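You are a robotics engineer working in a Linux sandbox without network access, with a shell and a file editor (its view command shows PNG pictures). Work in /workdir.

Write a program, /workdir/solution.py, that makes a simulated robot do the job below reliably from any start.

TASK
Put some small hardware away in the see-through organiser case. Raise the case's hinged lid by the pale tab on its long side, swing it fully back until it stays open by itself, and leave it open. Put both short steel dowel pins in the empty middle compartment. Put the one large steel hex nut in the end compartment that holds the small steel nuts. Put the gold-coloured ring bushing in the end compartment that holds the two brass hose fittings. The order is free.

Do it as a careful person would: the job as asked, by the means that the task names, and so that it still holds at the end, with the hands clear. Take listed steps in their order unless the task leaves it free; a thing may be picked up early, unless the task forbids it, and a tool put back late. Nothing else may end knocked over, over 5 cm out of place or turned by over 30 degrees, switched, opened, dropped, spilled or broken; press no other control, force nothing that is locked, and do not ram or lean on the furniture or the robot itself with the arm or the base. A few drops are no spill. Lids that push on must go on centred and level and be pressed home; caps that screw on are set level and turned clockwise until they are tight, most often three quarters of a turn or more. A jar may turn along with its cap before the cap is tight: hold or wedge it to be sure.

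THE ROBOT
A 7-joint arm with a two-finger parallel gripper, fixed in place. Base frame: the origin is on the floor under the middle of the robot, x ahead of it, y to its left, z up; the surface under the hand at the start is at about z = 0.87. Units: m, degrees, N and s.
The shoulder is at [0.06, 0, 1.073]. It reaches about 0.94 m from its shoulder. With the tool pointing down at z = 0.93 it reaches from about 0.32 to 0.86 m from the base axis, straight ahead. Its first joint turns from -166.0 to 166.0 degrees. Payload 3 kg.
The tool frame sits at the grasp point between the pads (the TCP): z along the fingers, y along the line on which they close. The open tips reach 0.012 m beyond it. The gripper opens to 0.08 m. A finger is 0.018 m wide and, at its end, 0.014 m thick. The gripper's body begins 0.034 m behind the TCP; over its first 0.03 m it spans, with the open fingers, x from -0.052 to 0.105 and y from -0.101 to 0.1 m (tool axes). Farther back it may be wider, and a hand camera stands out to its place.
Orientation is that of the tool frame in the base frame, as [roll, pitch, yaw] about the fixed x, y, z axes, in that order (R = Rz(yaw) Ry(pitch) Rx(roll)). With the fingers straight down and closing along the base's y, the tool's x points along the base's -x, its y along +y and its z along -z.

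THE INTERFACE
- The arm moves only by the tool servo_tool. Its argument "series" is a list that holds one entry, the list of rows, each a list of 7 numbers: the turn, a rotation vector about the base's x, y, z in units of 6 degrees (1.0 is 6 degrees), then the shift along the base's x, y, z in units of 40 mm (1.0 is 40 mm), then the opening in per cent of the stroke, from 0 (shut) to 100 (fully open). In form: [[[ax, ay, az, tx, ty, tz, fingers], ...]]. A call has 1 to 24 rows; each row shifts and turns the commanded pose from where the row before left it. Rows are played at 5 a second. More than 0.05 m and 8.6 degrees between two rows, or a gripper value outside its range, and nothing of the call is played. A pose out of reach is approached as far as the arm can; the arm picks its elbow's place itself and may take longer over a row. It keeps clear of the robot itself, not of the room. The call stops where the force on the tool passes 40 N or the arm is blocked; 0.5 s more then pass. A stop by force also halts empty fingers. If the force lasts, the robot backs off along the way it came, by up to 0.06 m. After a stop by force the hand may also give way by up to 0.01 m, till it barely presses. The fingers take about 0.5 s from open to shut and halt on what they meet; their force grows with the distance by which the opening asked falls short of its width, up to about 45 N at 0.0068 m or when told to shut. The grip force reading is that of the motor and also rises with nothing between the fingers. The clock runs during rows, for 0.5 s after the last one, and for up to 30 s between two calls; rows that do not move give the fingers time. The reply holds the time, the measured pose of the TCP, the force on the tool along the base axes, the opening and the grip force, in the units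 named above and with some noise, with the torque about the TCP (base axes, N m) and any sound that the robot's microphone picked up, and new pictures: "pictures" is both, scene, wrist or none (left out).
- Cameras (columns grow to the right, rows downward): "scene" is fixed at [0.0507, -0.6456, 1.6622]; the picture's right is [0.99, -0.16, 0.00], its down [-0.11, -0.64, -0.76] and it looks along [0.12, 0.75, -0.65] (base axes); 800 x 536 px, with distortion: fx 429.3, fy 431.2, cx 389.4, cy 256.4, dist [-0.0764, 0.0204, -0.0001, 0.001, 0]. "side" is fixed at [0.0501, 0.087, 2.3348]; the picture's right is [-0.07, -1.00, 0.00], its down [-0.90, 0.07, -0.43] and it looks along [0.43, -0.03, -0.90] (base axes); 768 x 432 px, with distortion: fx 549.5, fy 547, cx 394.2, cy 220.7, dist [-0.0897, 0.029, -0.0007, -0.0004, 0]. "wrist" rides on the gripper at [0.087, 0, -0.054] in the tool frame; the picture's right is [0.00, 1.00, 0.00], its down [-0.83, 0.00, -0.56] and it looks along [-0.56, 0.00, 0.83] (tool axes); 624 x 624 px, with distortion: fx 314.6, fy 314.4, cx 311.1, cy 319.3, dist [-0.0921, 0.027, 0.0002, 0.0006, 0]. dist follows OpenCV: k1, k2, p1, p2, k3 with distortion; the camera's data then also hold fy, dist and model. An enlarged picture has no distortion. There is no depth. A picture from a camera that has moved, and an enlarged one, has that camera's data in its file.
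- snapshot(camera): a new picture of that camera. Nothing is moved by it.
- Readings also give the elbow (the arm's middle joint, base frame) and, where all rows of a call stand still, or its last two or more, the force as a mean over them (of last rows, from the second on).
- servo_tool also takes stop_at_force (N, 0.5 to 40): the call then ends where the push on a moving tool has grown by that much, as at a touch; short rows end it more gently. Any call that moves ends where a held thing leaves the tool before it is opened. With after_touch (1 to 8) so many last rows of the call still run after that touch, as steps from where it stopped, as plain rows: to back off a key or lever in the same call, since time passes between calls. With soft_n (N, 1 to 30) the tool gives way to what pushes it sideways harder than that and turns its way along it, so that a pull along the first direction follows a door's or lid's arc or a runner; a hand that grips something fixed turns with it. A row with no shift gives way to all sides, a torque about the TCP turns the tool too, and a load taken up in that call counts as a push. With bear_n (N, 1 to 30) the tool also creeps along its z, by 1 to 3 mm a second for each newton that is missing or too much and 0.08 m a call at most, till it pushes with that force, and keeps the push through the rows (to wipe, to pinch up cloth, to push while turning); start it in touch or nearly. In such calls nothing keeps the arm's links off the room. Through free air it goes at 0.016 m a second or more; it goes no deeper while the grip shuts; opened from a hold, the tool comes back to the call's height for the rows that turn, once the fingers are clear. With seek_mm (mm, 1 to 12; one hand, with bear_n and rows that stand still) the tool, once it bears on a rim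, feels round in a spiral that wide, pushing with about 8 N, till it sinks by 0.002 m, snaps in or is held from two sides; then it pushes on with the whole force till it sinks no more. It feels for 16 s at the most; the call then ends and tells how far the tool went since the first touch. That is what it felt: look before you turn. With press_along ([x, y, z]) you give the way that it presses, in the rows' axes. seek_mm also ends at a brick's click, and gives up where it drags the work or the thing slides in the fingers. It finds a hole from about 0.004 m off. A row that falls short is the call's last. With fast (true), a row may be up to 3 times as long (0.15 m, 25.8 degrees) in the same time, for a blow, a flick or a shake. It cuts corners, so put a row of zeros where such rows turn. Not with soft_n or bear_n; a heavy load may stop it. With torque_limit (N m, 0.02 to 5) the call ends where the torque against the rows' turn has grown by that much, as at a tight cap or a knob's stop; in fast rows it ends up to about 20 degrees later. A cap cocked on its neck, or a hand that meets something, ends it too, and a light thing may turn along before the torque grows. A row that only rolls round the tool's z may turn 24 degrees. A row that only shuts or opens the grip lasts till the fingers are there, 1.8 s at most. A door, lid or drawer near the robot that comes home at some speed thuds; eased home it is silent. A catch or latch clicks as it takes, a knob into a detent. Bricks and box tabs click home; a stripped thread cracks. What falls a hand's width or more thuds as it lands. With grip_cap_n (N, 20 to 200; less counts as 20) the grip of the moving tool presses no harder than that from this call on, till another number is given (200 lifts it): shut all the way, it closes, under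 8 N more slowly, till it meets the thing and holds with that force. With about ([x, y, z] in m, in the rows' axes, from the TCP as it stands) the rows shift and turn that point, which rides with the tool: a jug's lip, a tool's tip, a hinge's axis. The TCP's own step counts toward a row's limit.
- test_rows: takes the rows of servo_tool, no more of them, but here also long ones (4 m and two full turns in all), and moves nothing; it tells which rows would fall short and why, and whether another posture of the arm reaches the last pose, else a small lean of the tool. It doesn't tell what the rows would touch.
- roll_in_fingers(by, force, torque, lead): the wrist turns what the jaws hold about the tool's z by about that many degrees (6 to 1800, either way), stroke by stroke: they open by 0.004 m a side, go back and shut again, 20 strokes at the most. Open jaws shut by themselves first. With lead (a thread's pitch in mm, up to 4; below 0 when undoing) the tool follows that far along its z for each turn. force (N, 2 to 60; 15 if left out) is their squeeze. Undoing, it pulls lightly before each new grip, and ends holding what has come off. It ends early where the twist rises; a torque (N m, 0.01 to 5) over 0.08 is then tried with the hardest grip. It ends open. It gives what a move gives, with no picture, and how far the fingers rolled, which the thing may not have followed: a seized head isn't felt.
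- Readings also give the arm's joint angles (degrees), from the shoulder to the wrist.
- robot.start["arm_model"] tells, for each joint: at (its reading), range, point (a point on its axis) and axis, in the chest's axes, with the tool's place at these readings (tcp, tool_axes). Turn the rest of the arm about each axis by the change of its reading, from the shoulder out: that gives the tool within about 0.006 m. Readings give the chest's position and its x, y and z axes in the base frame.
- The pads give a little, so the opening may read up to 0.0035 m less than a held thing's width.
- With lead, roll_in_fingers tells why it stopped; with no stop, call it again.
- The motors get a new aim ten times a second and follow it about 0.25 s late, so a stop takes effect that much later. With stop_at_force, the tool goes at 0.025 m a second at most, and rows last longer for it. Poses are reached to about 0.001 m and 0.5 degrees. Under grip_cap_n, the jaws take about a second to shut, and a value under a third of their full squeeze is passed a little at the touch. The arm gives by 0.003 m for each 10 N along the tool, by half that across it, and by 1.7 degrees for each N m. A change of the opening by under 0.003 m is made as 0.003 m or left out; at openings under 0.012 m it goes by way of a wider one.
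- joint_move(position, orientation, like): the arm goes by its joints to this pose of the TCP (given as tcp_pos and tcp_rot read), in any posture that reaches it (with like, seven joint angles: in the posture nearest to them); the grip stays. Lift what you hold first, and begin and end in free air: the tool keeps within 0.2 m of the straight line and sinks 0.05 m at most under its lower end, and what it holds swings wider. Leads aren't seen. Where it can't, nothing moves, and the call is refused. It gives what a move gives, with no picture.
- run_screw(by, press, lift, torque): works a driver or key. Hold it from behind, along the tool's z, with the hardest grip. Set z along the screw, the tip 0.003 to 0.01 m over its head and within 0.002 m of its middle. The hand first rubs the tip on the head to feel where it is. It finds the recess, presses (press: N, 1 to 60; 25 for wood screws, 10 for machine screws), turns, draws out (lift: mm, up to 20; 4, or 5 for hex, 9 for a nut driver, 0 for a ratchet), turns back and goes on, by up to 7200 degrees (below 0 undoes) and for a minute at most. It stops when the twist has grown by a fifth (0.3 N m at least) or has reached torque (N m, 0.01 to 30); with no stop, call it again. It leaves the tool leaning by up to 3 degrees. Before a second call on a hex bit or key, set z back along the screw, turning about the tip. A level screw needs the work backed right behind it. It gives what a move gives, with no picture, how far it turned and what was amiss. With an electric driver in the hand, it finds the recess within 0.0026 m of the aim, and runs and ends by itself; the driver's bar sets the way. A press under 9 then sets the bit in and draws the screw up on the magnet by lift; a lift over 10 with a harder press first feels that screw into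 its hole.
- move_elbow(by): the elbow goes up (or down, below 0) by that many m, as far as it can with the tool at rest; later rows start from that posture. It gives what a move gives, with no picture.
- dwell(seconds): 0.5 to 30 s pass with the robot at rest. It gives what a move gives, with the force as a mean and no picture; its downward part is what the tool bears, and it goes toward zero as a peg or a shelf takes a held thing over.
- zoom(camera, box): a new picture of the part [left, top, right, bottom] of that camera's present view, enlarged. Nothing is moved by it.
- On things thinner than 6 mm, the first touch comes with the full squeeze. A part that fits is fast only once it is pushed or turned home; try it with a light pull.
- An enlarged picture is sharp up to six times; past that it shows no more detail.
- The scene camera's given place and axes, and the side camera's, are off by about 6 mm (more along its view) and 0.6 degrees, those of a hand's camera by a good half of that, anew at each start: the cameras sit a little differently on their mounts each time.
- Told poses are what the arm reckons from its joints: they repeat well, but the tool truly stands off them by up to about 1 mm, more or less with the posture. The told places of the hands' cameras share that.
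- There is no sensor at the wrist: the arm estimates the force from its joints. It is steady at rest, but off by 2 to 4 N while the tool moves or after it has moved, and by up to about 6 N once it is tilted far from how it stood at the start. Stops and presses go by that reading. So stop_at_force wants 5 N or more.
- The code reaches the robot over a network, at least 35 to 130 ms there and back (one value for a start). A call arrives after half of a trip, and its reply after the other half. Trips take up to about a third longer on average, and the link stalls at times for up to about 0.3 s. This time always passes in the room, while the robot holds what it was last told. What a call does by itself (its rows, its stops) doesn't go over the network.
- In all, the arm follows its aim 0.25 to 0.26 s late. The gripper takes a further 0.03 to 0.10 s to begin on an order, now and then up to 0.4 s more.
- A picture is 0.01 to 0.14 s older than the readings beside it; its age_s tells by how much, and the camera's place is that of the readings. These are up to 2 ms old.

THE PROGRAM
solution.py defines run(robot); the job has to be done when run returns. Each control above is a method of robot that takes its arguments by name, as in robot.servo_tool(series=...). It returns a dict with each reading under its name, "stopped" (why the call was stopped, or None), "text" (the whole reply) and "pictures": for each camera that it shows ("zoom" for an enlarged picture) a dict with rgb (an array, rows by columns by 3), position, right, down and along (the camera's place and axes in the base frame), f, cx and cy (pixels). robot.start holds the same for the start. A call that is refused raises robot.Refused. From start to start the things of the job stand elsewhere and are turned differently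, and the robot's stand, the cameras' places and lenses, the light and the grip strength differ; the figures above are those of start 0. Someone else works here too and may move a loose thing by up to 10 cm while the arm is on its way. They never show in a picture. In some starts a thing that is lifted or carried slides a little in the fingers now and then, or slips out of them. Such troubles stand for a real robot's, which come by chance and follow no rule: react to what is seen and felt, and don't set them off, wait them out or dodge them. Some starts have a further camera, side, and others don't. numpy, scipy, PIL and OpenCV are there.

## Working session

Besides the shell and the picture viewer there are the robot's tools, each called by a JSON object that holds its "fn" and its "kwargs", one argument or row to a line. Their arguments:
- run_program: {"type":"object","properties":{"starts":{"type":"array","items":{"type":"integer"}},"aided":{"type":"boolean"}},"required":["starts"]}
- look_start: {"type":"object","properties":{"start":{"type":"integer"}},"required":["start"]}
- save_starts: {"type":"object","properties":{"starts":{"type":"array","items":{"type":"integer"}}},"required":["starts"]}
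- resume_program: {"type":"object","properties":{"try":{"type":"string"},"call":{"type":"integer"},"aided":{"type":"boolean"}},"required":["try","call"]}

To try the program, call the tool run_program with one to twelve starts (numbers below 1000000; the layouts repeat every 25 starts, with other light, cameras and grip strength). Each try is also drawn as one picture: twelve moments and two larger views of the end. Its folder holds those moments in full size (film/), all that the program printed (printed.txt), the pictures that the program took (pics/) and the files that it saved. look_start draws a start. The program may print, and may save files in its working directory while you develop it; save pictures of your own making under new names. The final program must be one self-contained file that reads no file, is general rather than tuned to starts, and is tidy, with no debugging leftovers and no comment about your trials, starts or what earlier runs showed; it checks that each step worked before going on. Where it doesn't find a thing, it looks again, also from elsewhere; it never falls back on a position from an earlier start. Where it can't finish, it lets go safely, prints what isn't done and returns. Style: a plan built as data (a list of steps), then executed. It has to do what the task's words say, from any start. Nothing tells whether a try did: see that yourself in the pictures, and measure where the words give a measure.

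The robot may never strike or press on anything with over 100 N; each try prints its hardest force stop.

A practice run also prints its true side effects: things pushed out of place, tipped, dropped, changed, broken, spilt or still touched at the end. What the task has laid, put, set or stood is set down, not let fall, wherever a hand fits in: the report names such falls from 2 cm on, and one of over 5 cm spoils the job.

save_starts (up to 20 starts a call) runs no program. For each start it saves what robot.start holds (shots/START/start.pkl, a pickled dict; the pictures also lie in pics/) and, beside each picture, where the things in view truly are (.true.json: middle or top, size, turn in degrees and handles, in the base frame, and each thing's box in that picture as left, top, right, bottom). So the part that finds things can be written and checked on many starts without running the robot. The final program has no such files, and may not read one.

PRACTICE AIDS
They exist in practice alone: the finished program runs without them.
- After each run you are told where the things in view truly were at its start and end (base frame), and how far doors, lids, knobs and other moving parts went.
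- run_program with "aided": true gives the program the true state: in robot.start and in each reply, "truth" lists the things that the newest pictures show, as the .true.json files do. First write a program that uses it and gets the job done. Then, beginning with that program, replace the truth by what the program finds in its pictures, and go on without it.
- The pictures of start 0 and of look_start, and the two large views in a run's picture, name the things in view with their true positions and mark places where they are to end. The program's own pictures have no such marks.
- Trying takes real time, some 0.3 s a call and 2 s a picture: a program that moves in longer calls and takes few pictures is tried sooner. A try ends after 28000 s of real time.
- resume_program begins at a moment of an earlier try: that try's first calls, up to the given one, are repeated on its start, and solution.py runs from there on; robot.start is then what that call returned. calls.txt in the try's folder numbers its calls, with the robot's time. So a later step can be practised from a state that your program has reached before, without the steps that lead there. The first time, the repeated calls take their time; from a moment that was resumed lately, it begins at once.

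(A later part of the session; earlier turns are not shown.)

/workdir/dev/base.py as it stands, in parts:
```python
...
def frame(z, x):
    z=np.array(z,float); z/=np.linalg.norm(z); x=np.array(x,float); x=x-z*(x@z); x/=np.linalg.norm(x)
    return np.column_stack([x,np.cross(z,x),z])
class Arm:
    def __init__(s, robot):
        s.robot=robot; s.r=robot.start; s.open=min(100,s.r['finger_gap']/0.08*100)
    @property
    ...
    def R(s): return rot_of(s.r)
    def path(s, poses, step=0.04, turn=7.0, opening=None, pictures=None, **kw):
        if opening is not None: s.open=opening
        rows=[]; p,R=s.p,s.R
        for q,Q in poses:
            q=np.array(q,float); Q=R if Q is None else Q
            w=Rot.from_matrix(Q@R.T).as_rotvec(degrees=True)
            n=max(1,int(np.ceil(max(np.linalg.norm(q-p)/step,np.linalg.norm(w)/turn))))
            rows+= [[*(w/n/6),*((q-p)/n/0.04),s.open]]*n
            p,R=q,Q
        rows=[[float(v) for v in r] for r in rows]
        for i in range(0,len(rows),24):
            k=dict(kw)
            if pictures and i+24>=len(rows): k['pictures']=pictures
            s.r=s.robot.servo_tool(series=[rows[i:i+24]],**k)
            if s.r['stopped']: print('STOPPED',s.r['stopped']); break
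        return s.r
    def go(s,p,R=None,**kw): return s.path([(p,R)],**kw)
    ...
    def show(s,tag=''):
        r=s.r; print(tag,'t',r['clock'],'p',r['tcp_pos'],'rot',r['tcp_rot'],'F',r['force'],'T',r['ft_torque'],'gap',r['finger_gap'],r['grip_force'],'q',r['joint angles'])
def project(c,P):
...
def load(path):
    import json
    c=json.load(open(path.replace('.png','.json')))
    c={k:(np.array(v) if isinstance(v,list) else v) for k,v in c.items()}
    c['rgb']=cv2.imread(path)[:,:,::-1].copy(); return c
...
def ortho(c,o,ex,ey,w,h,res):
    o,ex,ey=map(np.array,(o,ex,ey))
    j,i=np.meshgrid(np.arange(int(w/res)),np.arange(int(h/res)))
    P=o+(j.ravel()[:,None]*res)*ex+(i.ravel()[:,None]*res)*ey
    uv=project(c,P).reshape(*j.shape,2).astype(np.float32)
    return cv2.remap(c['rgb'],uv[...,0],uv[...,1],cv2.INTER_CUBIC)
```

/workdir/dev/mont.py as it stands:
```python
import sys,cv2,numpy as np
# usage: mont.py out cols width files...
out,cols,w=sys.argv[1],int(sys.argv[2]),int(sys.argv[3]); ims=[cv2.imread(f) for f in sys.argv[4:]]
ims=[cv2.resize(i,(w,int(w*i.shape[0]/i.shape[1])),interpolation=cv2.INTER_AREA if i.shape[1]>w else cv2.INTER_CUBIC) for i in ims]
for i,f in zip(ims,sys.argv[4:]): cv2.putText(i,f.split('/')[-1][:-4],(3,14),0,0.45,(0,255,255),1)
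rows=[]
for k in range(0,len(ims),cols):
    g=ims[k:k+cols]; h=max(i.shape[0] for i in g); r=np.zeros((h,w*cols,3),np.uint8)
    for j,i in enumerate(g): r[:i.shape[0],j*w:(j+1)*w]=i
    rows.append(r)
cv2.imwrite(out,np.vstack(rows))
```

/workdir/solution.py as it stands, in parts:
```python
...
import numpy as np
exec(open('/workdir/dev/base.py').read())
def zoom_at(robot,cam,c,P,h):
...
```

View /tmp/a.png

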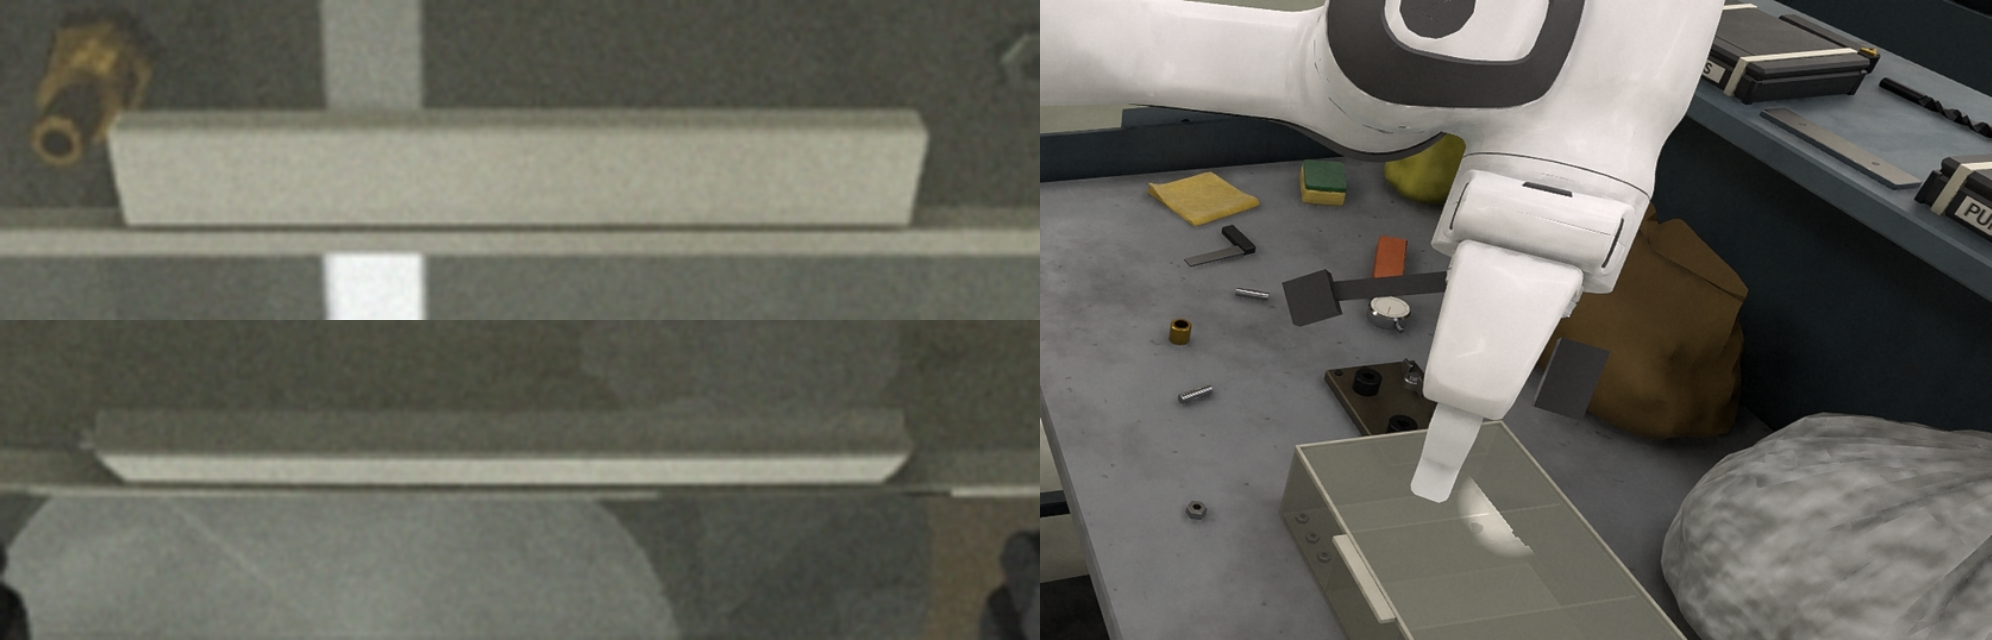

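```bash
cd /workdir; python3 - <<'EOF'
exec(open('dev/base.py').read())
P='runs/002_start0/pics/'
z=load(P+'010_zoom.png')
R=Rot.from_euler('xyz',[-145.3,0.2,138.9],degrees=True).as_matrix(); p=np.array([0.3497,-0.3007,1.3001])
res=0.0003
im=ortho(z,p+R@[0.12,0,-0.16],-R[:,0],R[:,2],0.21,0.19,res).copy()
for x in range(-8,13,2):
    j=int((0.12-x/100)/res); cv2.line(im,(j,0),(j,999),(255,0,0),1); cv2.putText(im,str(x),(j+2,12),0,0.45,(255,255,0),1)
for zz in range(-16,3,2):
    i=int((zz/100+0.16)/res); cv2.line(im,(0,i),(999,i),(255,0,0),1); cv2.putText(im,str(zz),(2,i-2),0,0.45,(255,255,0),1)
s=load('shots/0/pics/000_side.png')
res=0.0016
o=ortho(s,[1.2,0.85,1.265],[0,-1,0],[-1,0,0],1.6,0.5,res).copy()
for x in range(80,120,5):
    i=int((1.2-x/100)/res); cv2.line(o,(0,i),(999,i),(255,0,0),1); cv2.putText(o,str(x),(2,i-2),0,0.45,(255,255,0),1)
o2=ortho(s,[1.2,0.95,0.87],[0,-1,0],[-1,0,0],2.0,1.0,0.002).copy()
for x in range(20,120,10):
    i=int((1.2-x/100)/0.002); cv2.line(o2,(0,i),(20,i),(255,0,0),1); cv2.putText(o2,str(x),(2,i-2),0,0.45,(255,255,0),1)
for y in range(-100,100,10):
    j=int((0.95-y/100)/0.002); cv2.line(o2,(j,480),(j,500),(255,0,0),1); cv2.putText(o2,str(y),(j,478),0,0.45,(255,255,0),1)
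out=np.zeros((820,1700,3),np.uint8); out[:im.shape[0],:im.shape[1]]=im; out[:o.shape[0],700:700+o.shape[1]]=o; out[320:820,700:1700]=o2
cv2.imwrite('/tmp/a.png',out[:,:,::-1])
EOF
```

```text
(no output)
```

View /tmp/a.png

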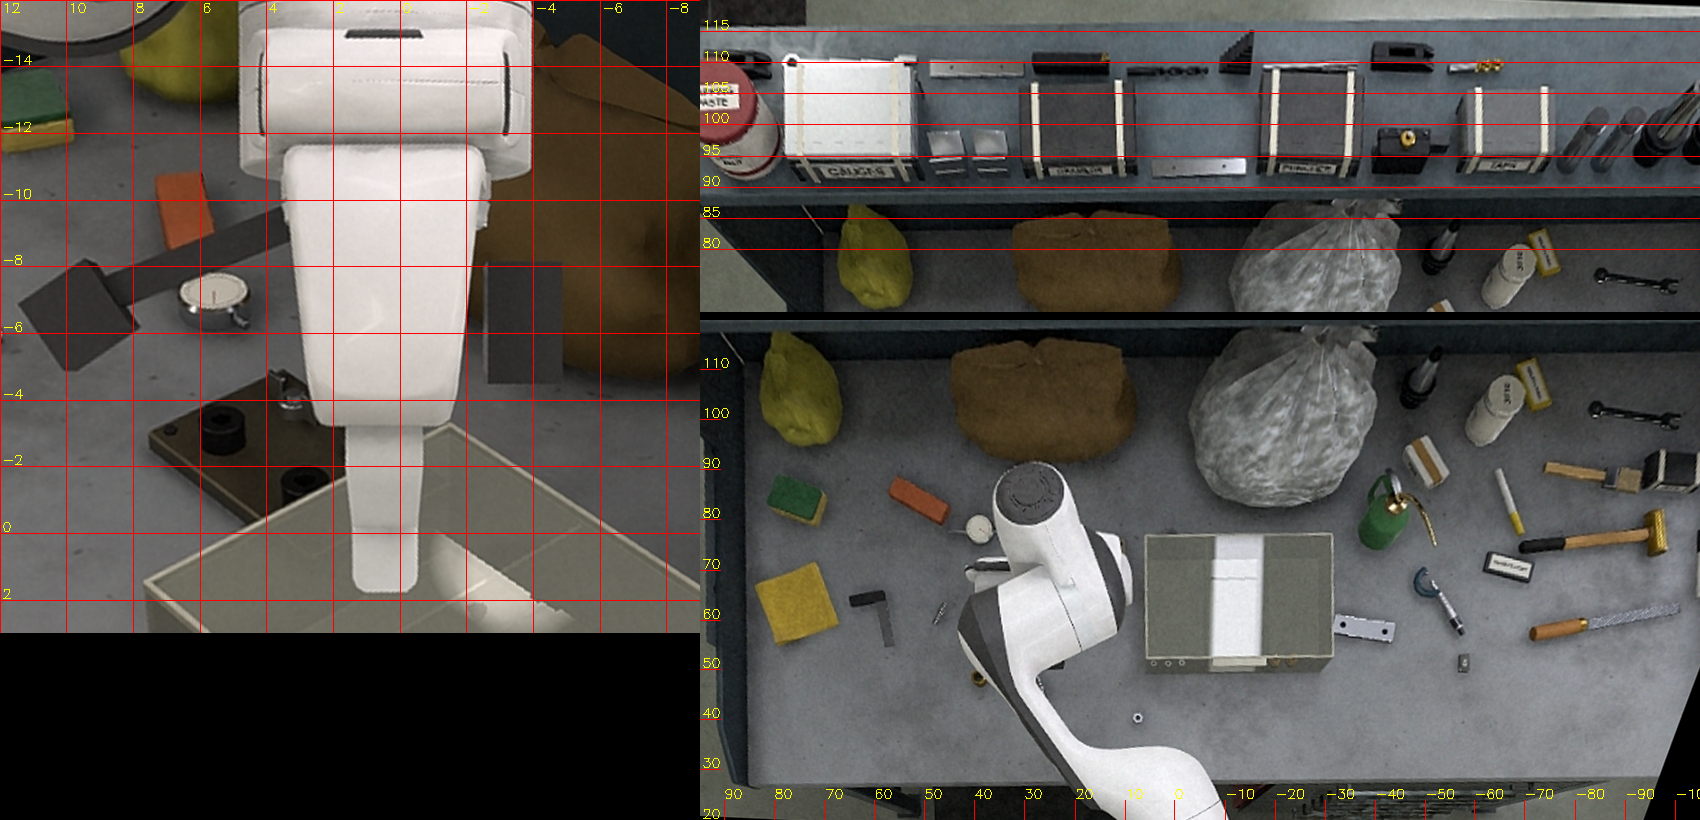

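```bash
cd /workdir; cat > solution.py <<'EOF'
import numpy as np
exec(open('/workdir/dev/base.py').read())
Z=np.array([0,0,1.])
def lid(r): return [t for t in r['truth'] if t['name'].endswith('lid')][0]
def run(robot):
    a=Arm(robot); sc=robot.start['pictures']['scene']
    L=lid(robot.start); piv=np.array(L['pivot']); l=np.array(L['axis']); l/=np.linalg.norm(l); n=np.cross(l,Z)
    def pose(th,t,gap,d,u=0.249,w=-0.005):
        th,t=np.radians([th,t])
        H=piv+u*(-n*np.cos(th)+Z*np.sin(th))+w*(n*np.sin(th)+Z*np.cos(th))
        R=frame(n*np.sin(t)-Z*np.cos(t),-l)
        return H+(d-0.012)*R[:,2]-gap/2*R[:,1],R
    def rep(tag):
        r=a.r; print(tag,'lid',lid(r)['now'],'F',r['force'],'gap',r['finger_gap'],r['grip_force'],'q',r['joint angles'],[ (k,v) for k,v in r.items() if 'sound' in k or 'heard' in k])
    p,R=pose(0,28,0.08,0.016)
    a.go(p+0.012*R[:,1]+[0,0,0.12],R); rep('above')
    a.go(p+0.012*R[:,1],R,step=0.02); rep('down')
    a.go(p+0.002*R[:,1],R,step=0.005,pictures='both'); rep('in')
    for th in [1,2,3,5,10,20,30,40]:
        p,R=pose(th,28-th/4,0.08,0.016); a.go(p,R,step=0.008); rep(th)
    a.r=robot.snapshot(camera='wrist') | {k:v for k,v in a.r.items() if k not in('pictures','truth')}
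    for th,t,g in [(50,14,0.06),(60,10,0.04),(70,5,0.025),(80,0,0.02),(90,0,0.02),(95,0,0.02),(100,0,0.02)]:
        p,R=pose(th,t,g,0.016); a.go(p,R,step=0.012,opening=g/0.08*100); rep(th)
    robot.snapshot(camera='scene'); robot.snapshot(camera='wrist')
    a.go(a.p+[0,0,0.03],step=0.005); rep('up'); print(a.r['text'])
    for i in range(3):
        a.r=robot.dwell(seconds=0.5); rep('wait')
    a.go(a.p-0.2*n,pictures='both'); rep('end')
EOF
```

```text
(no output)
```

{"fn": "run_program", "kwargs": {
  "starts": [0],
  "aided": true
}}

```text
start 0: the program ran to its end; ended at 32 s after 26 calls; force stops 0; side effects: none; picture: runs/003_start0/film.png
truly, at the start (base frame, m): fitting organiser box lid middle [0.597, -0.11, 0.967], turned to -0.0 degrees (shut 0.0, open 150.0); dowel pin middle [0.458, 0.273, 0.876], turned -163.0 degrees; dowel pin middle [0.607, 0.473, 0.876], turned 152.0 degrees; hex nut middle [0.396, 0.08, 0.875], turned -139.0 degrees; fitting organiser box left compartment top [0.6, 0.006, 0.873], turned -90.0 degrees; bronze bushing middle [0.476, 0.394, 0.882], turned -75.0 degrees; fitting organiser box right compartment top [0.6, -0.227, 0.873], turned -90.0 degrees
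truly, at the end (base frame, m): fitting organiser box lid middle [0.601, -0.11, 0.967], turned to -0.0 degrees (shut 0.0, open 150.0); dowel pin middle [0.458, 0.273, 0.876], turned -163.0 degrees; fitting organiser box middle compartment top [0.603, -0.11, 0.873], turned -90.0 degrees; dowel pin middle [0.607, 0.473, 0.876], turned 152.0 degrees; hex nut middle [0.396, 0.08, 0.875], turned -139.0 degrees; fitting organiser box left compartment top [0.604, 0.006, 0.873], turned -90.0 degrees; bronze bushing middle [0.476, 0.394, 0.882], turned -75.0 degrees; fitting organiser box right compartment top [0.603, -0.227, 0.873], turned -90.0 degrees; fitting organiser box middle [0.603, -0.11, 0.917], turned -90.0 degrees; hose fitting middle [0.509, -0.192, 0.891], turned -83.0 degrees; hose fitting middle [0.51, -0.226, 0.891], turned -89.0 degrees; hex nut middle [0.508, -0.009, 0.876], turned -93.0 degrees; hex nut middle [0.507, 0.019, 0.876], turned -86.0 degrees; hex nut middle [0.508, 0.048, 0.876], turned -83.0 degrees; steel parallel middle [0.922, 0.052, 1.268], turned -89.0 degrees; quick-change holder middle [0.93, -0.281, 1.293], turned -91.0 degrees
truly, parts that move: fitting organiser box lid turns from 0 (shut) to 150 (open) degrees: -0 at the start, -0 to 0.3 on the way, -0 at the end
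 [0.8, -1.7, -0.5] gap 0.0801 0.1 q [32.9, -21.4, -56.3, 158.3, -36.3, 10.4, -81.1] []
2 lid -0.0 F [0.7, 0.8, 0.4] gap 0.0801 0.0 q [32.5, -22.1, -55.7, 158.0, -36.4, 11.4, -80.9] []
3 lid 0.3 F [0.6, -1.2, -2.4] gap 0.0801 0.1 q [32.0, -22.9, -54.9, 157.9, -36.6, 12.3, -80.7] []
5 lid -0.0 F [1.5, 0.2, -1.6] gap 0.0801 0.0 q [31.9, -24.7, -54.0, 156.9, -36.0, 15.8, -80.9] []
10 lid -0.0 F [1.6, -0.7, -1.5] gap 0.0801 0.1 q [32.5, -28.3, -52.8, 154.7, -36.5, 22.5, -80.0] []
20 lid -0.0 F [1.0, -0.5, -0.5] gap 0.0801 0.1 q [33.7, -31.5, -49.7, 149.2, -32.9, 33.0, -81.3] []
30 lid -0.0 F [-0.5, 1.2, 0.4] gap 0.0801 0.1 q [36.7, -30.8, -48.3, 141.7, -28.4, 42.2, -83.0] []
40 lid -0.0 F [0.5, -0.3, -1.7] gap 0.0801 0.1 q [40.7, -27.0, -49.2, 132.5, -23.4, 49.5, -85.6] []
50 lid -0.0 F [-0.5, 0.0, -1.2] gap 0.0598 0.1 q [44.7, -21.5, -51.5, 123.3, -17.9, 57.5, -88.8] []
60 lid -0.0 F [-0.4, 0.8, -1.4] gap 0.0399 0.0 q [48.6, -13.5, -55.6, 113.3, -11.1, 64.4, -93.2] []
70 lid -0.0 F [1.2, -0.1, 0.2] gap 0.0248 0.2 q [49.3, 3.3, -62.0, 99.2, 4.2, 74.5, -103.6] []
80 lid -0.0 F [0.3, 0.7, 0.5] gap 0.0199 0.1 q [38.5, 21.9, -61.3, 81.4, 19.2, 87.9, -111.8] []
90 lid -0.0 F [0.2, 1.4, 0.6] gap 0.0199 0.0 q [26.8, 31.9, -55.7, 65.9, 26.1, 94.3, -112.4] []
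95 lid -0.0 F [-0.6, 1.6, -1.7] gap 0.0199 0.0 q [20.4, 37.5, -52.7, 56.0, 29.3, 98.0, -111.0] []
100 lid -0.0 F [-0.2, 0.9, -1.2] gap 0.0199 0.2 q [12.1, 44.4, -49.1, 41.6, 32.4, 103.1, -109.2] []
up lid -0.0 F [1.2, -2.2, -0.4] gap 0.0199 0.0 q [4.0, 47.5, -41.5, 28.7, 30.9, 109.0, -105.9] []
clock: 26.4
tcp_pos: [0.7613, -0.1104, 1.2258]
tcp_rot: [-180.0, -0.2, -89.8]
force: [1.2, -2.2, -0.4]
ft_torque: [0.25, -0.02, 0.07]
finger_gap: 0.0199
grip_force: 0.0
joint angles: [4.0, 47.5, -41.5, 28.7, 30.9, 109.0, -105.9]
elbow: [0.338, -0.035, 1.2409]
out of reach, approached as far as the arm can: row 5 (row 5: the arm is stretched; short by 0.006 m and 0.0 degrees)
joints allow a turn about the tool's z of: [220.0, -100.0]
chest position: [-0.0, -0.0, 1.073]
chest axes: [[1.0, 0.0, 0.0], [0.0, 1.0, 0.0], [0.0, 0.0, 1.0]]
wait lid -0.0 F [-0.2, 0.9, -0.8] gap 0.0199 0.1 q [2.8, 48.7, -41.1, 26.1, 31.5, 110.1, -105.4] []
wait lid -0.0 F [-0.2, 0.9, -0.8] gap 0.0199 0.0 q [2.8, 48.7, -41.1, 26.1, 31.5, 110.1, -105.4] []
wait lid -0.0 F [-0.2, 0.9, -0.9] gap 0.0199 0.0 q [2.8, 48.7, -41.1, 26.1, 31.5, 110.1, -105.4] []
end lid -0.0 F [-0.1, 0.2, -2.2] gap 0.0199 0.0 q [49.4, -15.9, -53.8, 105.3, -13.1, 84.4, -92.2] []
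```

```bash
cd /workdir; head -6 runs/003_start0/printed.txt; ls runs/003_start0/pics/*.png; python3 dev/mont.py /tmp/a.png 2 700 $(ls runs/003_start0/pics/00[1-9]*.png | head -2)
```

```text
above lid -0.0 F [0.2, 0.5, 0.2] gap 0.0801 0.0 q [26.8, -40.3, -43.9, 153.3, -35.6, 34.0, -80.7] []
down lid -0.0 F [2.2, 0.7, 0.6] gap 0.0801 0.0 q [30.9, -20.7, -55.9, 160.3, -38.1, 7.5, -80.3] []
in lid -0.0 F [1.3, -0.6, -1.4] gap 0.0801 0.0 q [32.8, -20.3, -56.6, 158.8, -36.6, 8.4, -80.8] []
1 lid -0.0 F [0.8, -1.7, -0.5] gap 0.0801 0.1 q [32.9, -21.4, -56.3, 158.3, -36.3, 10.4, -81.1] []
2 lid -0.0 F [0.7, 0.8, 0.4] gap 0.0801 0.0 q [32.5, -22.1, -55.7, 158.0, -36.4, 11.4, -80.9] []
3 lid 0.3 F [0.6, -1.2, -2.4] gap 0.0801 0.1 q [32.0, -22.9, -54.9, 157.9, -36.6, 12.3, -80.7] []
runs/003_start0/pics/000_scene.png
runs/003_start0/pics/000_side.png
runs/003_start0/pics/000_wrist.png
runs/003_start0/pics/004_scene.png
runs/003_start0/pics/004_wrist.png
runs/003_start0/pics/014_wrist.png
runs/003_start0/pics/024_scene.png
runs/003_start0/pics/025_wrist.png
runs/003_start0/pics/030_scene.png
runs/003_start0/pics/030_wrist.png
```

View /tmp/a.png

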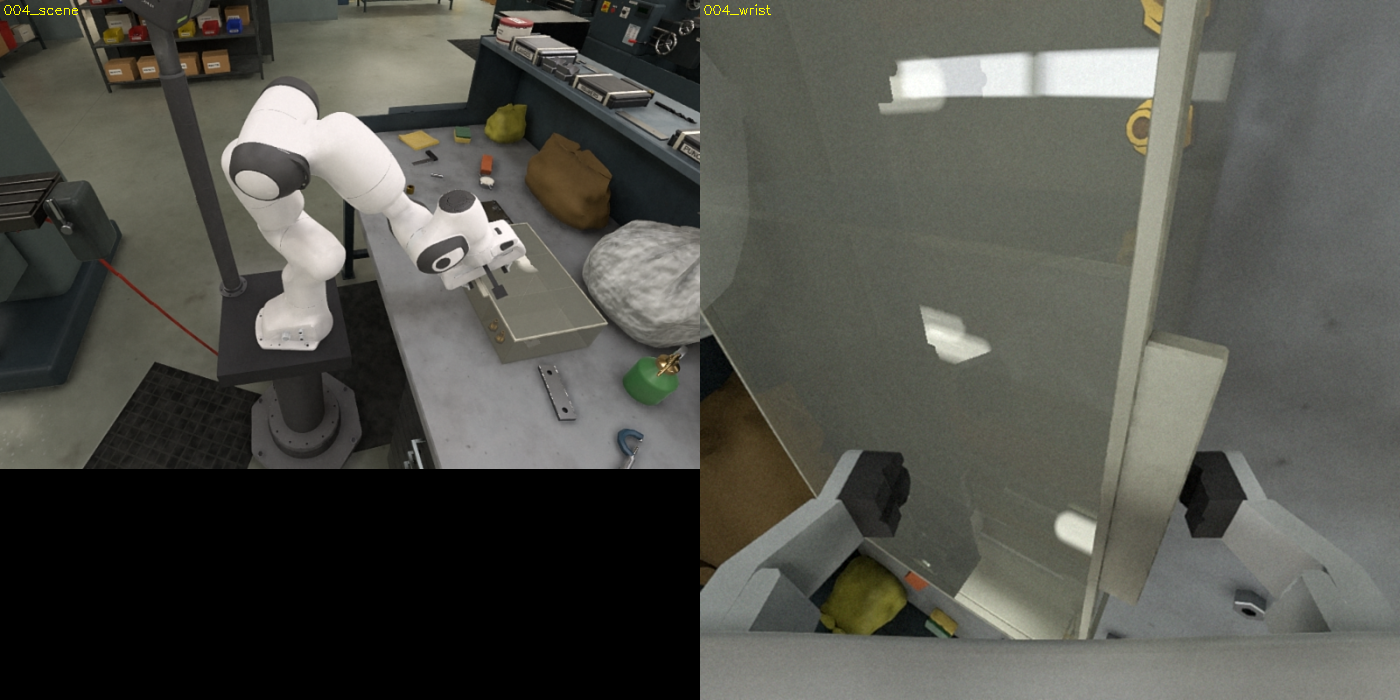

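```bash
cd /workdir; cat > solution.py <<'EOF'
import numpy as np
exec(open('/workdir/dev/base.py').read())
Z=np.array([0,0,1.])
def lid(r): return [t for t in r['truth'] if t['name'].endswith('lid')][0]
def run(robot):
    a=Arm(robot); sc=robot.start['pictures']['scene']
    L=lid(robot.start); piv=np.array(L['pivot']); l=np.array(L['axis']); l/=np.linalg.norm(l); n=np.cross(l,Z)
    piv0=piv.copy()
    def pose(th,t,gap,d,u=0.249,w=-0.005):
        th,t=np.radians([th,t])
        H=piv+u*(-n*np.cos(th)+Z*np.sin(th))+w*(n*np.sin(th)+Z*np.cos(th))
        R=frame(n*np.sin(t)-Z*np.cos(t),-l)
        return H+(d-0.012)*R[:,2]-gap/2*R[:,1],R
    def rep(tag):
        r=a.r; print(tag,'lid',lid(r)['now'],'slid %.4f'%((lid(r)['pivot']-piv0)@n),'dz',lid(r)['pivot'][2],'F',r['force'],'q',r['joint angles'][3], r['text'].split('\n')[10:-3])
    p,R=pose(0,45,0.08,0.016)
    a.go(p+0.012*R[:,1]+[0,0,0.12],R); rep('above')
    for t,d in [(55,0.016),(45,0.016),(38,0.016),(38,0.026),(30,0.026)]:
        piv=np.array(lid(a.r)['pivot'])
        print('== t',t,'d',d)
        p,R=pose(0,t,0.08,d)
        a.go(p+0.008*R[:,1]-0.02*R[:,2],R,step=0.02)
        a.go(p+0.008*R[:,1],R,step=0.02); a.go(p+0.002*R[:,1],R,step=0.005); rep('in')
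        for th in [0.5,1,2,3,5,10,5,0]:
            p,R=pose(th,t,0.08,d); a.go(p,R,step=0.004); rep(th)
        a.go(p+0.008*R[:,1],R,step=0.005)
EOF
```

```text
(no output)
```

{"fn": "run_program", "kwargs": {
  "starts": [14],
  "aided": true
}}

```text
start 14: the program ran to its end; ended at 76 s after 61 calls; force stops 0; side effects: organiser lid is still touched; picture: runs/004_start14/film.png
truly, at the start (base frame, m): fitting organiser box lid middle [0.415, -0.5, 0.967], turned to -0.0 degrees (shut 0.0, open 150.0); dowel pin middle [0.661, -0.241, 0.876], turned -119.0 degrees; fitting organiser box middle compartment top [0.417, -0.502, 0.873], turned -135.0 degrees; dowel pin middle [0.788, -0.241, 0.876], turned 10.0 degrees; hex nut middle [0.652, -0.17, 0.875], turned -16.0 degrees; fitting organiser box left compartment top [0.5, -0.42, 0.873], turned -135.0 degrees; bronze bushing middle [0.52, -0.308, 0.882], turned -112.0 degrees; fitting organiser box right compartment top [0.335, -0.585, 0.873], turned -135.0 degrees
truly, at the end (base frame, m): fitting organiser box lid middle [0.424, -0.509, 0.972], turned to 2.1 degrees (shut 0.0, open 150.0); dowel pin middle [0.661, -0.241, 0.876], turned -119.0 degrees; fitting organiser box middle compartment top [0.426, -0.511, 0.873], turned -135.0 degrees; dowel pin middle [0.788, -0.241, 0.876], turned 10.0 degrees; hex nut middle [0.652, -0.17, 0.875], turned -16.0 degrees; fitting organiser box left compartment top [0.509, -0.429, 0.873], turned -135.0 degrees; bronze bushing middle [0.52, -0.308, 0.882], turned -112.0 degrees; fitting organiser box right compartment top [0.343, -0.593, 0.873], turned -135.0 degrees; hose fitting middle [0.301, -0.501, 0.891], turned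 -129.0 degrees; fitting organiser box middle [0.426, -0.511, 0.917], turned -135.0 degrees; hose fitting middle [0.277, -0.525, 0.891], turned -134.0 degrees; steel link middle [0.212, -0.665, 0.875], turned -145.0 degrees; right wing nut middle [0.686, -0.403, 0.897], turned -135.0 degrees; oil can middle [0.304, -0.813, 0.963], turned -25.0 degrees; left wing nut middle [0.742, -0.346, 0.897], turned -135.0 degrees; micrometer middle [0.149, -0.802, 0.878], turned 165.0 degrees
truly, parts that move: fitting organiser box lid turns from 0 (shut) to 150 (open) degrees: -0 at the start, -0 to 9.1 on the way, 2.1 at the end
 []
10 lid 9.1 slid 0.0007 dz 0.967 F [-4.3, -0.1, -0.8] q 143.0 []
5 lid 3.8 slid 0.0014 dz 0.967 F [-1.8, 0.0, -0.4] q 143.6 []
0 lid 2.4 slid 0.0014 dz 0.967 F [-1.3, -0.1, 0.8] q 144.1 []
== t 45 d 0.016
in lid 2.4 slid 0.0014 dz 0.967 F [-1.9, 0.2, -0.3] q 140.9 []
0.5 lid 2.4 slid 0.0014 dz 0.967 F [-1.4, 1.3, -1.0] q 140.8 []
1 lid 2.4 slid 0.0014 dz 0.967 F [-2.3, 1.6, -0.7] q 140.9 []
2 lid 2.4 slid 0.0014 dz 0.967 F [-2.3, 1.4, -0.3] q 140.8 []
3 lid 2.4 slid 0.0014 dz 0.967 F [-1.6, 2.2, 0.1] q 140.9 []
5 lid 3.4 slid 0.0021 dz 0.967 F [-1.8, 0.8, -3.5] q 141.1 []
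10 lid 8.2 slid 0.0042 dz 0.967 F [-2.7, 0.6, -0.2] q 142.6 []
5 lid 3.3 slid 0.0049 dz 0.967 F [-1.8, 0.5, -1.3] q 140.8 []
0 lid 2.4 slid 0.0049 dz 0.967 F [-0.8, 0.4, 0.6] q 140.6 []
== t 38 d 0.016
in lid 2.4 slid 0.0049 dz 0.967 F [-3.2, 1.9, 0.1] q 142.9 []
0.5 lid 2.4 slid 0.0049 dz 0.967 F [-1.8, 0.3, -0.5] q 142.6 []
1 lid 2.4 slid 0.0049 dz 0.967 F [-0.5, 1.7, 0.1] q 142.8 []
2 lid 2.4 slid 0.0049 dz 0.967 F [-2.1, 1.6, -0.1] q 142.9 []
3 lid 2.4 slid 0.0049 dz 0.967 F [-0.2, 1.2, -0.3] q 143.2 []
5 lid 3.1 slid 0.0057 dz 0.967 F [-1.1, 0.9, -2.3] q 143.4 []
10 lid 7.9 slid 0.0078 dz 0.967 F [-3.7, -1.1, -1.9] q 143.4 []
5 lid 2.4 slid 0.0092 dz 0.967 F [-1.8, 1.1, -0.1] q 143.4 []
0 lid 2.4 slid 0.0092 dz 0.967 F [-1.7, 2.4, -0.1] q 142.6 []
== t 38 d 0.026
in lid 2.4 slid 0.0092 dz 0.967 F [-2.7, 1.1, -0.6] q 140.5 []
0.5 lid 2.4 slid 0.0092 dz 0.967 F [-0.5, 0.7, 0.5] q 140.4 []
1 lid 2.4 slid 0.0092 dz 0.967 F [-0.5, 0.9, -0.7] q 140.5 []
2 lid 2.4 slid 0.0092 dz 0.967 F [-0.1, 1.0, -1.1] q 140.9 []
3 lid 2.4 slid 0.0092 dz 0.967 F [-2.2, 0.1, -0.1] q 141.1 []
5 lid 3.2 slid 0.0092 dz 0.967 F [-1.7, 2.1, -2.8] q 141.4 []
10 lid 8.5 slid 0.0092 dz 0.967 F [-1.5, -0.3, -0.5] q 141.7 []
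5 lid 3.4 slid 0.0092 dz 0.967 F [-2.1, 0.4, -1.8] q 141.5 []
0 lid 2.4 slid 0.0092 dz 0.967 F [-1.8, 0.8, 0.5] q 140.3 []
== t 30 d 0.026
in lid 2.3 slid 0.0092 dz 0.967 F [-2.1, 1.3, 0.9] q 140.9 []
0.5 lid 2.4 slid 0.0092 dz 0.967 F [-3.2, 1.0, -1.4] q 140.7 []
1 lid 2.4 slid 0.0092 dz 0.967 F [-2.5, -0.2, -0.9] q 141.0 []
2 lid 2.4 slid 0.0092 dz 0.967 F [-1.8, -0.5, 0.0] q 140.8 []
3 lid 2.4 slid 0.0092 dz 0.967 F [-2.4, -0.2, -1.0] q 141.0 []
5 lid 2.7 slid 0.0099 dz 0.967 F [-1.9, 2.0, -2.3] q 141.0 []
10 lid 7.1 slid 0.0120 dz 0.967 F [-2.4, 1.3, -0.4] q 140.4 []
5 lid 2.4 slid 0.0127 dz 0.967 F [-1.3, 0.9, -0.3] q 140.9 []
0 lid 2.4 slid 0.0127 dz 0.967 F [-1.1, 1.6, 1.0] q 141.1 []
```

```bash
cd /workdir; cat runs/004_start14/printed.txt | cut -c1-150 | head -42
```

```text
above lid -0.0 slid 0.0000 dz 0.967 F [-1.7, -0.8, -0.6] q 148.1 []
== t 55 d 0.016
in lid -0.0 slid 0.0000 dz 0.967 F [-3.7, 1.0, -0.2] q 144.2 []
0.5 lid -0.0 slid 0.0000 dz 0.967 F [-2.7, 0.3, 0.9] q 144.1 []
1 lid -0.0 slid 0.0000 dz 0.967 F [-2.4, 1.2, 0.1] q 143.7 []
2 lid 0.8 slid 0.0007 dz 0.967 F [-4.0, -0.1, -3.6] q 143.9 []
3 lid 2.4 slid 0.0007 dz 0.967 F [-2.2, -1.2, -1.5] q 144.0 []
5 lid 3.9 slid 0.0007 dz 0.967 F [-3.9, 1.0, -1.8] q 143.8 []
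10 lid 9.1 slid 0.0007 dz 0.967 F [-4.3, -0.1, -0.8] q 143.0 []
5 lid 3.8 slid 0.0014 dz 0.967 F [-1.8, 0.0, -0.4] q 143.6 []
0 lid 2.4 slid 0.0014 dz 0.967 F [-1.3, -0.1, 0.8] q 144.1 []
== t 45 d 0.016
in lid 2.4 slid 0.0014 dz 0.967 F [-1.9, 0.2, -0.3] q 140.9 []
0.5 lid 2.4 slid 0.0014 dz 0.967 F [-1.4, 1.3, -1.0] q 140.8 []
1 lid 2.4 slid 0.0014 dz 0.967 F [-2.3, 1.6, -0.7] q 140.9 []
2 lid 2.4 slid 0.0014 dz 0.967 F [-2.3, 1.4, -0.3] q 140.8 []
3 lid 2.4 slid 0.0014 dz 0.967 F [-1.6, 2.2, 0.1] q 140.9 []
5 lid 3.4 slid 0.0021 dz 0.967 F [-1.8, 0.8, -3.5] q 141.1 []
10 lid 8.2 slid 0.0042 dz 0.967 F [-2.7, 0.6, -0.2] q 142.6 []
5 lid 3.3 slid 0.0049 dz 0.967 F [-1.8, 0.5, -1.3] q 140.8 []
0 lid 2.4 slid 0.0049 dz 0.967 F [-0.8, 0.4, 0.6] q 140.6 []
== t 38 d 0.016
in lid 2.4 slid 0.0049 dz 0.967 F [-3.2, 1.9, 0.1] q 142.9 []
0.5 lid 2.4 slid 0.0049 dz 0.967 F [-1.8, 0.3, -0.5] q 142.6 []
1 lid 2.4 slid 0.0049 dz 0.967 F [-0.5, 1.7, 0.1] q 142.8 []
2 lid 2.4 slid 0.0049 dz 0.967 F [-2.1, 1.6, -0.1] q 142.9 []
3 lid 2.4 slid 0.0049 dz 0.967 F [-0.2, 1.2, -0.3] q 143.2 []
5 lid 3.1 slid 0.0057 dz 0.967 F [-1.1, 0.9, -2.3] q 143.4 []
10 lid 7.9 slid 0.0078 dz 0.967 F [-3.7, -1.1, -1.9] q 143.4 []
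5 lid 2.4 slid 0.0092 dz 0.967 F [-1.8, 1.1, -0.1] q 143.4 []
0 lid 2.4 slid 0.0092 dz 0.967 F [-1.7, 2.4, -0.1] q 142.6 []
== t 38 d 0.026
in lid 2.4 slid 0.0092 dz 0.967 F [-2.7, 1.1, -0.6] q 140.5 []
0.5 lid 2.4 slid 0.0092 dz 0.967 F [-0.5, 0.7, 0.5] q 140.4 []
1 lid 2.4 slid 0.0092 dz 0.967 F [-0.5, 0.9, -0.7] q 140.5 []
2 lid 2.4 slid 0.0092 dz 0.967 F [-0.1, 1.0, -1.1] q 140.9 []
3 lid 2.4 slid 0.0092 dz 0.967 F [-2.2, 0.1, -0.1] q 141.1 []
5 lid 3.2 slid 0.0092 dz 0.967 F [-1.7, 2.1, -2.8] q 141.4 []
10 lid 8.5 slid 0.0092 dz 0.967 F [-1.5, -0.3, -0.5] q 141.7 []
5 lid 3.4 slid 0.0092 dz 0.967 F [-2.1, 0.4, -1.8] q 141.5 []
0 lid 2.4 slid 0.0092 dz 0.967 F [-1.8, 0.8, 0.5] q 140.3 []
== t 30 d 0.026
```

```bash
cd /workdir; cat > solution.py <<'EOF'
import numpy as np
exec(open('/workdir/dev/base.py').read())
Z=np.array([0,0,1.])
def lid(r): return [t for t in r['truth'] if t['name'].endswith('lid')][0]
def run(robot):
    a=Arm(robot); sc=robot.start['pictures']['scene']
    L=lid(robot.start); piv=np.array(L['pivot']); l=np.array(L['axis']); l/=np.linalg.norm(l); n=np.cross(l,Z)
    piv0=piv.copy()
    def pose(th,t,gap,d,u=0.247,w=-0.003):
        th,t=np.radians([th,t])
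        H=piv+u*(-n*np.cos(th)+Z*np.sin(th))+w*(n*np.sin(th)+Z*np.cos(th))
        R=frame(n*np.sin(t)-Z*np.cos(t),-l)
        return H+(d-0.012)*R[:,2]-gap/2*R[:,1],R
    def rep(tag):
        r=a.r; print(tag,'lid',lid(r)['now'],'slid %.4f'%((lid(r)['pivot']-piv0)@n),'dz',lid(r)['pivot'][2],'F',r['force'],'q',r['joint angles'][3], r['text'].split('\n')[9:-3])
    p,R=pose(0,58,0.04,0.016)
    a.go(p+0.012*R[:,1]-0.03*R[:,2]+[0,0,0.12],R,opening=50); rep('above')
    a.go(p+0.006*R[:,1]-0.03*R[:,2],R,step=0.02)
    a.go(p+0.006*R[:,1],R,step=0.01); rep('in')
    for th,t,g in [(3,58,.04),(10,58,.04),(20,55,.04),(35,45,.04),(50,35,0.03),(65,25,0.02),(80,20,0.02),(90,20,0.02),(95,22,0.022),(100,25,0.025),(105,30,0.03)]:
        p,R=pose(th,t,g,0.016); a.go(p,R,step=0.004 if th<5 else 0.012,opening=g/0.08*100); rep(th)
    a.r=robot.dwell(seconds=1); rep('wait')
    robot.snapshot(camera='wrist')
    for i in range(6):
        a.go(a.p+[0,0,0.005],step=0.005); rep('up')
    for i in range(3):
        a.r=robot.dwell(seconds=0.5); rep('wait')
    a.go(a.p-0.15*n+[0,0,0.03],frame(-Z,-l),pictures='both'); rep('end')
    robot.snapshot(camera='side')
    a.go(piv-0.115*n+0.12*Z,frame(-Z,-n),pictures='wrist'); rep('end')
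EOF
```

```text
(no output)
```

{"fn": "run_program", "kwargs": {
  "starts": [4],
  "aided": true
}}

```text
start 4: the program ran to its end; ended at 31 s after 28 calls; force stops 0; side effects: organiser lid is still touched; picture: runs/005_start4/film.png
truly, at the start (base frame, m): fitting organiser box lid middle [0.598, -0.01, 0.967], turned to -0.0 degrees (shut 0.0, open 150.0); dowel pin middle [0.385, 0.448, 0.876], turned -100.0 degrees; fitting organiser box middle compartment top [0.6, -0.01, 0.873], turned -90.0 degrees; dowel pin middle [0.58, 0.516, 0.876], turned 152.0 degrees; hex nut middle [0.435, 0.585, 0.875], turned -8.0 degrees; fitting organiser box left compartment top [0.6, 0.106, 0.873], turned -90.0 degrees; bronze bushing middle [0.493, 0.223, 0.882], turned 0.0 degrees; fitting organiser box right compartment top [0.6, -0.127, 0.873], turned -90.0 degrees
truly, at the end (base frame, m): fitting organiser box lid middle [0.64, -0.01, 1.055], turned to 48.2 degrees (shut 0.0, open 150.0); dowel pin middle [0.385, 0.448, 0.876], turned -100.0 degrees; fitting organiser box middle compartment top [0.602, -0.01, 0.873], turned -90.0 degrees; dowel pin middle [0.58, 0.516, 0.876], turned 152.0 degrees; hex nut middle [0.435, 0.585, 0.875], turned -8.0 degrees; fitting organiser box left compartment top [0.603, 0.107, 0.873], turned -90.0 degrees; bronze bushing middle [0.493, 0.223, 0.882], turned 0.0 degrees; fitting organiser box right compartment top [0.602, -0.127, 0.873], turned -90.0 degrees; fitting organiser box middle [0.602, -0.01, 0.917], turned -90.0 degrees; hose fitting middle [0.508, -0.091, 0.891], turned -84.0 degrees; hose fitting middle [0.509, -0.125, 0.891], turned -89.0 degrees; hex nut middle [0.508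, 0.092, 0.876], turned -93.0 degrees; hex nut middle [0.507, 0.119, 0.876], turned -86.0 degrees; hex nut middle [0.508, 0.149, 0.876], turned -83.0 degrees; steel link middle [0.57, -0.27, 0.875], turned -100.0 degrees; right wing nut middle [0.72, 0.25, 0.897], turned -90.0 degrees
truly, parts that move: fitting organiser box lid turns from 0 (shut) to 150 (open) degrees: -0 at the start, -0 to 49.2 on the way, 48.2 at the end
0.7, -1.2, -1.8] q 116.3 ['out of reach, approached as far as the arm can: row 1 (row 1: joint 5, 6 at its end (1 is at the shoulder); short by 0.009 m and 2.0 degrees)']
90 lid 46.1 slid 0.0020 dz 0.967 F [0.2, -1.2, -1.6] q 115.7 ['out of reach, approached as far as the arm can: row 1 (row 1: joint 5, 6 at its end (1 is at the shoulder); short by 0.009 m and 1.0 degrees)']
95 lid 46.4 slid 0.0020 dz 0.967 F [0.3, -2.1, -2.3] q 115.1 ['out of reach, approached as far as the arm can: row 1 (row 1: joint 5, 6 at its end (1 is at the shoulder); short by 0.008 m and 1.0 degrees)']
100 lid 47.2 slid 0.0020 dz 0.967 F [0.4, -1.4, -2.0] q 114.2 ['out of reach, approached as far as the arm can: row 1 (row 1: joint 5, 6 at its end (1 is at the shoulder); short by 0.008 m and 1.0 degrees)']
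105 lid 47.3 slid 0.0020 dz 0.967 F [0.0, -1.7, -1.9] q 113.6 ['out of reach, approached as far as the arm can: row 1 (row 1: joint 5, 6 at its end (1 is at the shoulder); short by 0.007 m and 1.0 degrees)']
wait lid 47.3 slid 0.0020 dz 0.967 F [0.0, -1.7, -1.9] q 113.6 []
up lid 47.9 slid 0.0020 dz 0.967 F [-0.3, -1.6, -1.6] q 113.6 []
up lid 47.9 slid 0.0020 dz 0.967 F [-0.2, -1.5, -1.5] q 113.6 ['out of reach, approached as far as the arm can: row 1 (row 1: joint 5, 6 at its end (1 is at the shoulder); short by 0.006 m and 0.0 degrees)']
up lid 48.5 slid 0.0020 dz 0.967 F [0.1, -1.3, -1.9] q 113.1 []
up lid 48.6 slid 0.0020 dz 0.967 F [-0.1, -1.8, -1.8] q 113.5 ['out of reach, approached as far as the arm can: row 1 (row 1: joint 5, 6 at its end (1 is at the shoulder); short by 0.006 m and 0.0 degrees)']
up lid 49.1 slid 0.0020 dz 0.967 F [-0.1, -1.6, -2.4] q 113.2 []
up lid 49.2 slid 0.0020 dz 0.967 F [0.0, -1.7, -2.4] q 113.2 ['out of reach, approached as far as the arm can: row 1 (row 1: joint 5, 6 at its end (1 is at the shoulder); short by 0.006 m and 0.0 degrees)']
wait lid 49.2 slid 0.0020 dz 0.967 F [-0.1, -1.7, -2.4] q 113.2 []
wait lid 49.2 slid 0.0020 dz 0.967 F [-0.1, -1.8, -2.3] q 113.2 []
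wait lid 49.2 slid 0.0020 dz 0.967 F [0.0, -1.7, -2.3] q 113.2 []
end lid 48.8 slid 0.0020 dz 0.967 F [0.0, -1.7, -2.1] q 113.6 ['out of reach, approached as far as the arm can: row 1 (row 1: joint 5, 6 at its end (1 is at the shoulder); short by 0.023 m and 7.0 degrees)']
end lid 48.2 slid 0.0020 dz 0.967 F [0.1, -1.0, -1.8] q 113.5 ['out of reach, approached as far as the arm can: row 1 (row 1: joint 5, 6 at its end (1 is at the shoulder); short by 0.001 m and 4.0 degrees)']
```

```bash
cd /workdir; cat runs/005_start4/printed.txt | cut -c1-200 | head -8;  python3 dev/mont.py /tmp/a.png 3 620 $(ls runs/005_start4/pics/*.png | grep -v 000_)
```

```text
above lid -0.0 slid 0.0000 dz 0.967 F [-0.1, -1.7, -1.8] q 160.3 []
in lid -0.0 slid 0.0000 dz 0.967 F [0.3, -1.3, -1.4] q 160.5 []
3 lid 2.5 slid 0.0020 dz 0.967 F [0.8, -0.8, -1.5] q 159.8 []
10 lid 9.8 slid 0.0020 dz 0.967 F [-1.5, -1.4, -3.0] q 158.1 []
20 lid 19.9 slid 0.0020 dz 0.967 F [0.0, -1.7, -1.5] q 153.6 []
35 lid 34.5 slid 0.0020 dz 0.967 F [-1.0, -0.6, -1.5] q 133.9 []
50 lid 43.9 slid 0.0020 dz 0.967 F [0.3, -1.3, -1.3] q 116.9 ['out of reach, approached as far as the arm can: row 4 (row 4: joint 5, 6 at its end (1 is at the shoulder); short by 0.014 m and 3.0 degr
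65 lid 45.2 slid 0.0020 dz 0.967 F [0.2, -1.2, -1.5] q 116.7 ['out of reach, approached as far as the arm can: row 1 (row 1: joint 5, 6 at its end (1 is at the shoulder); short by 0.011 m and 2.0 degr
```

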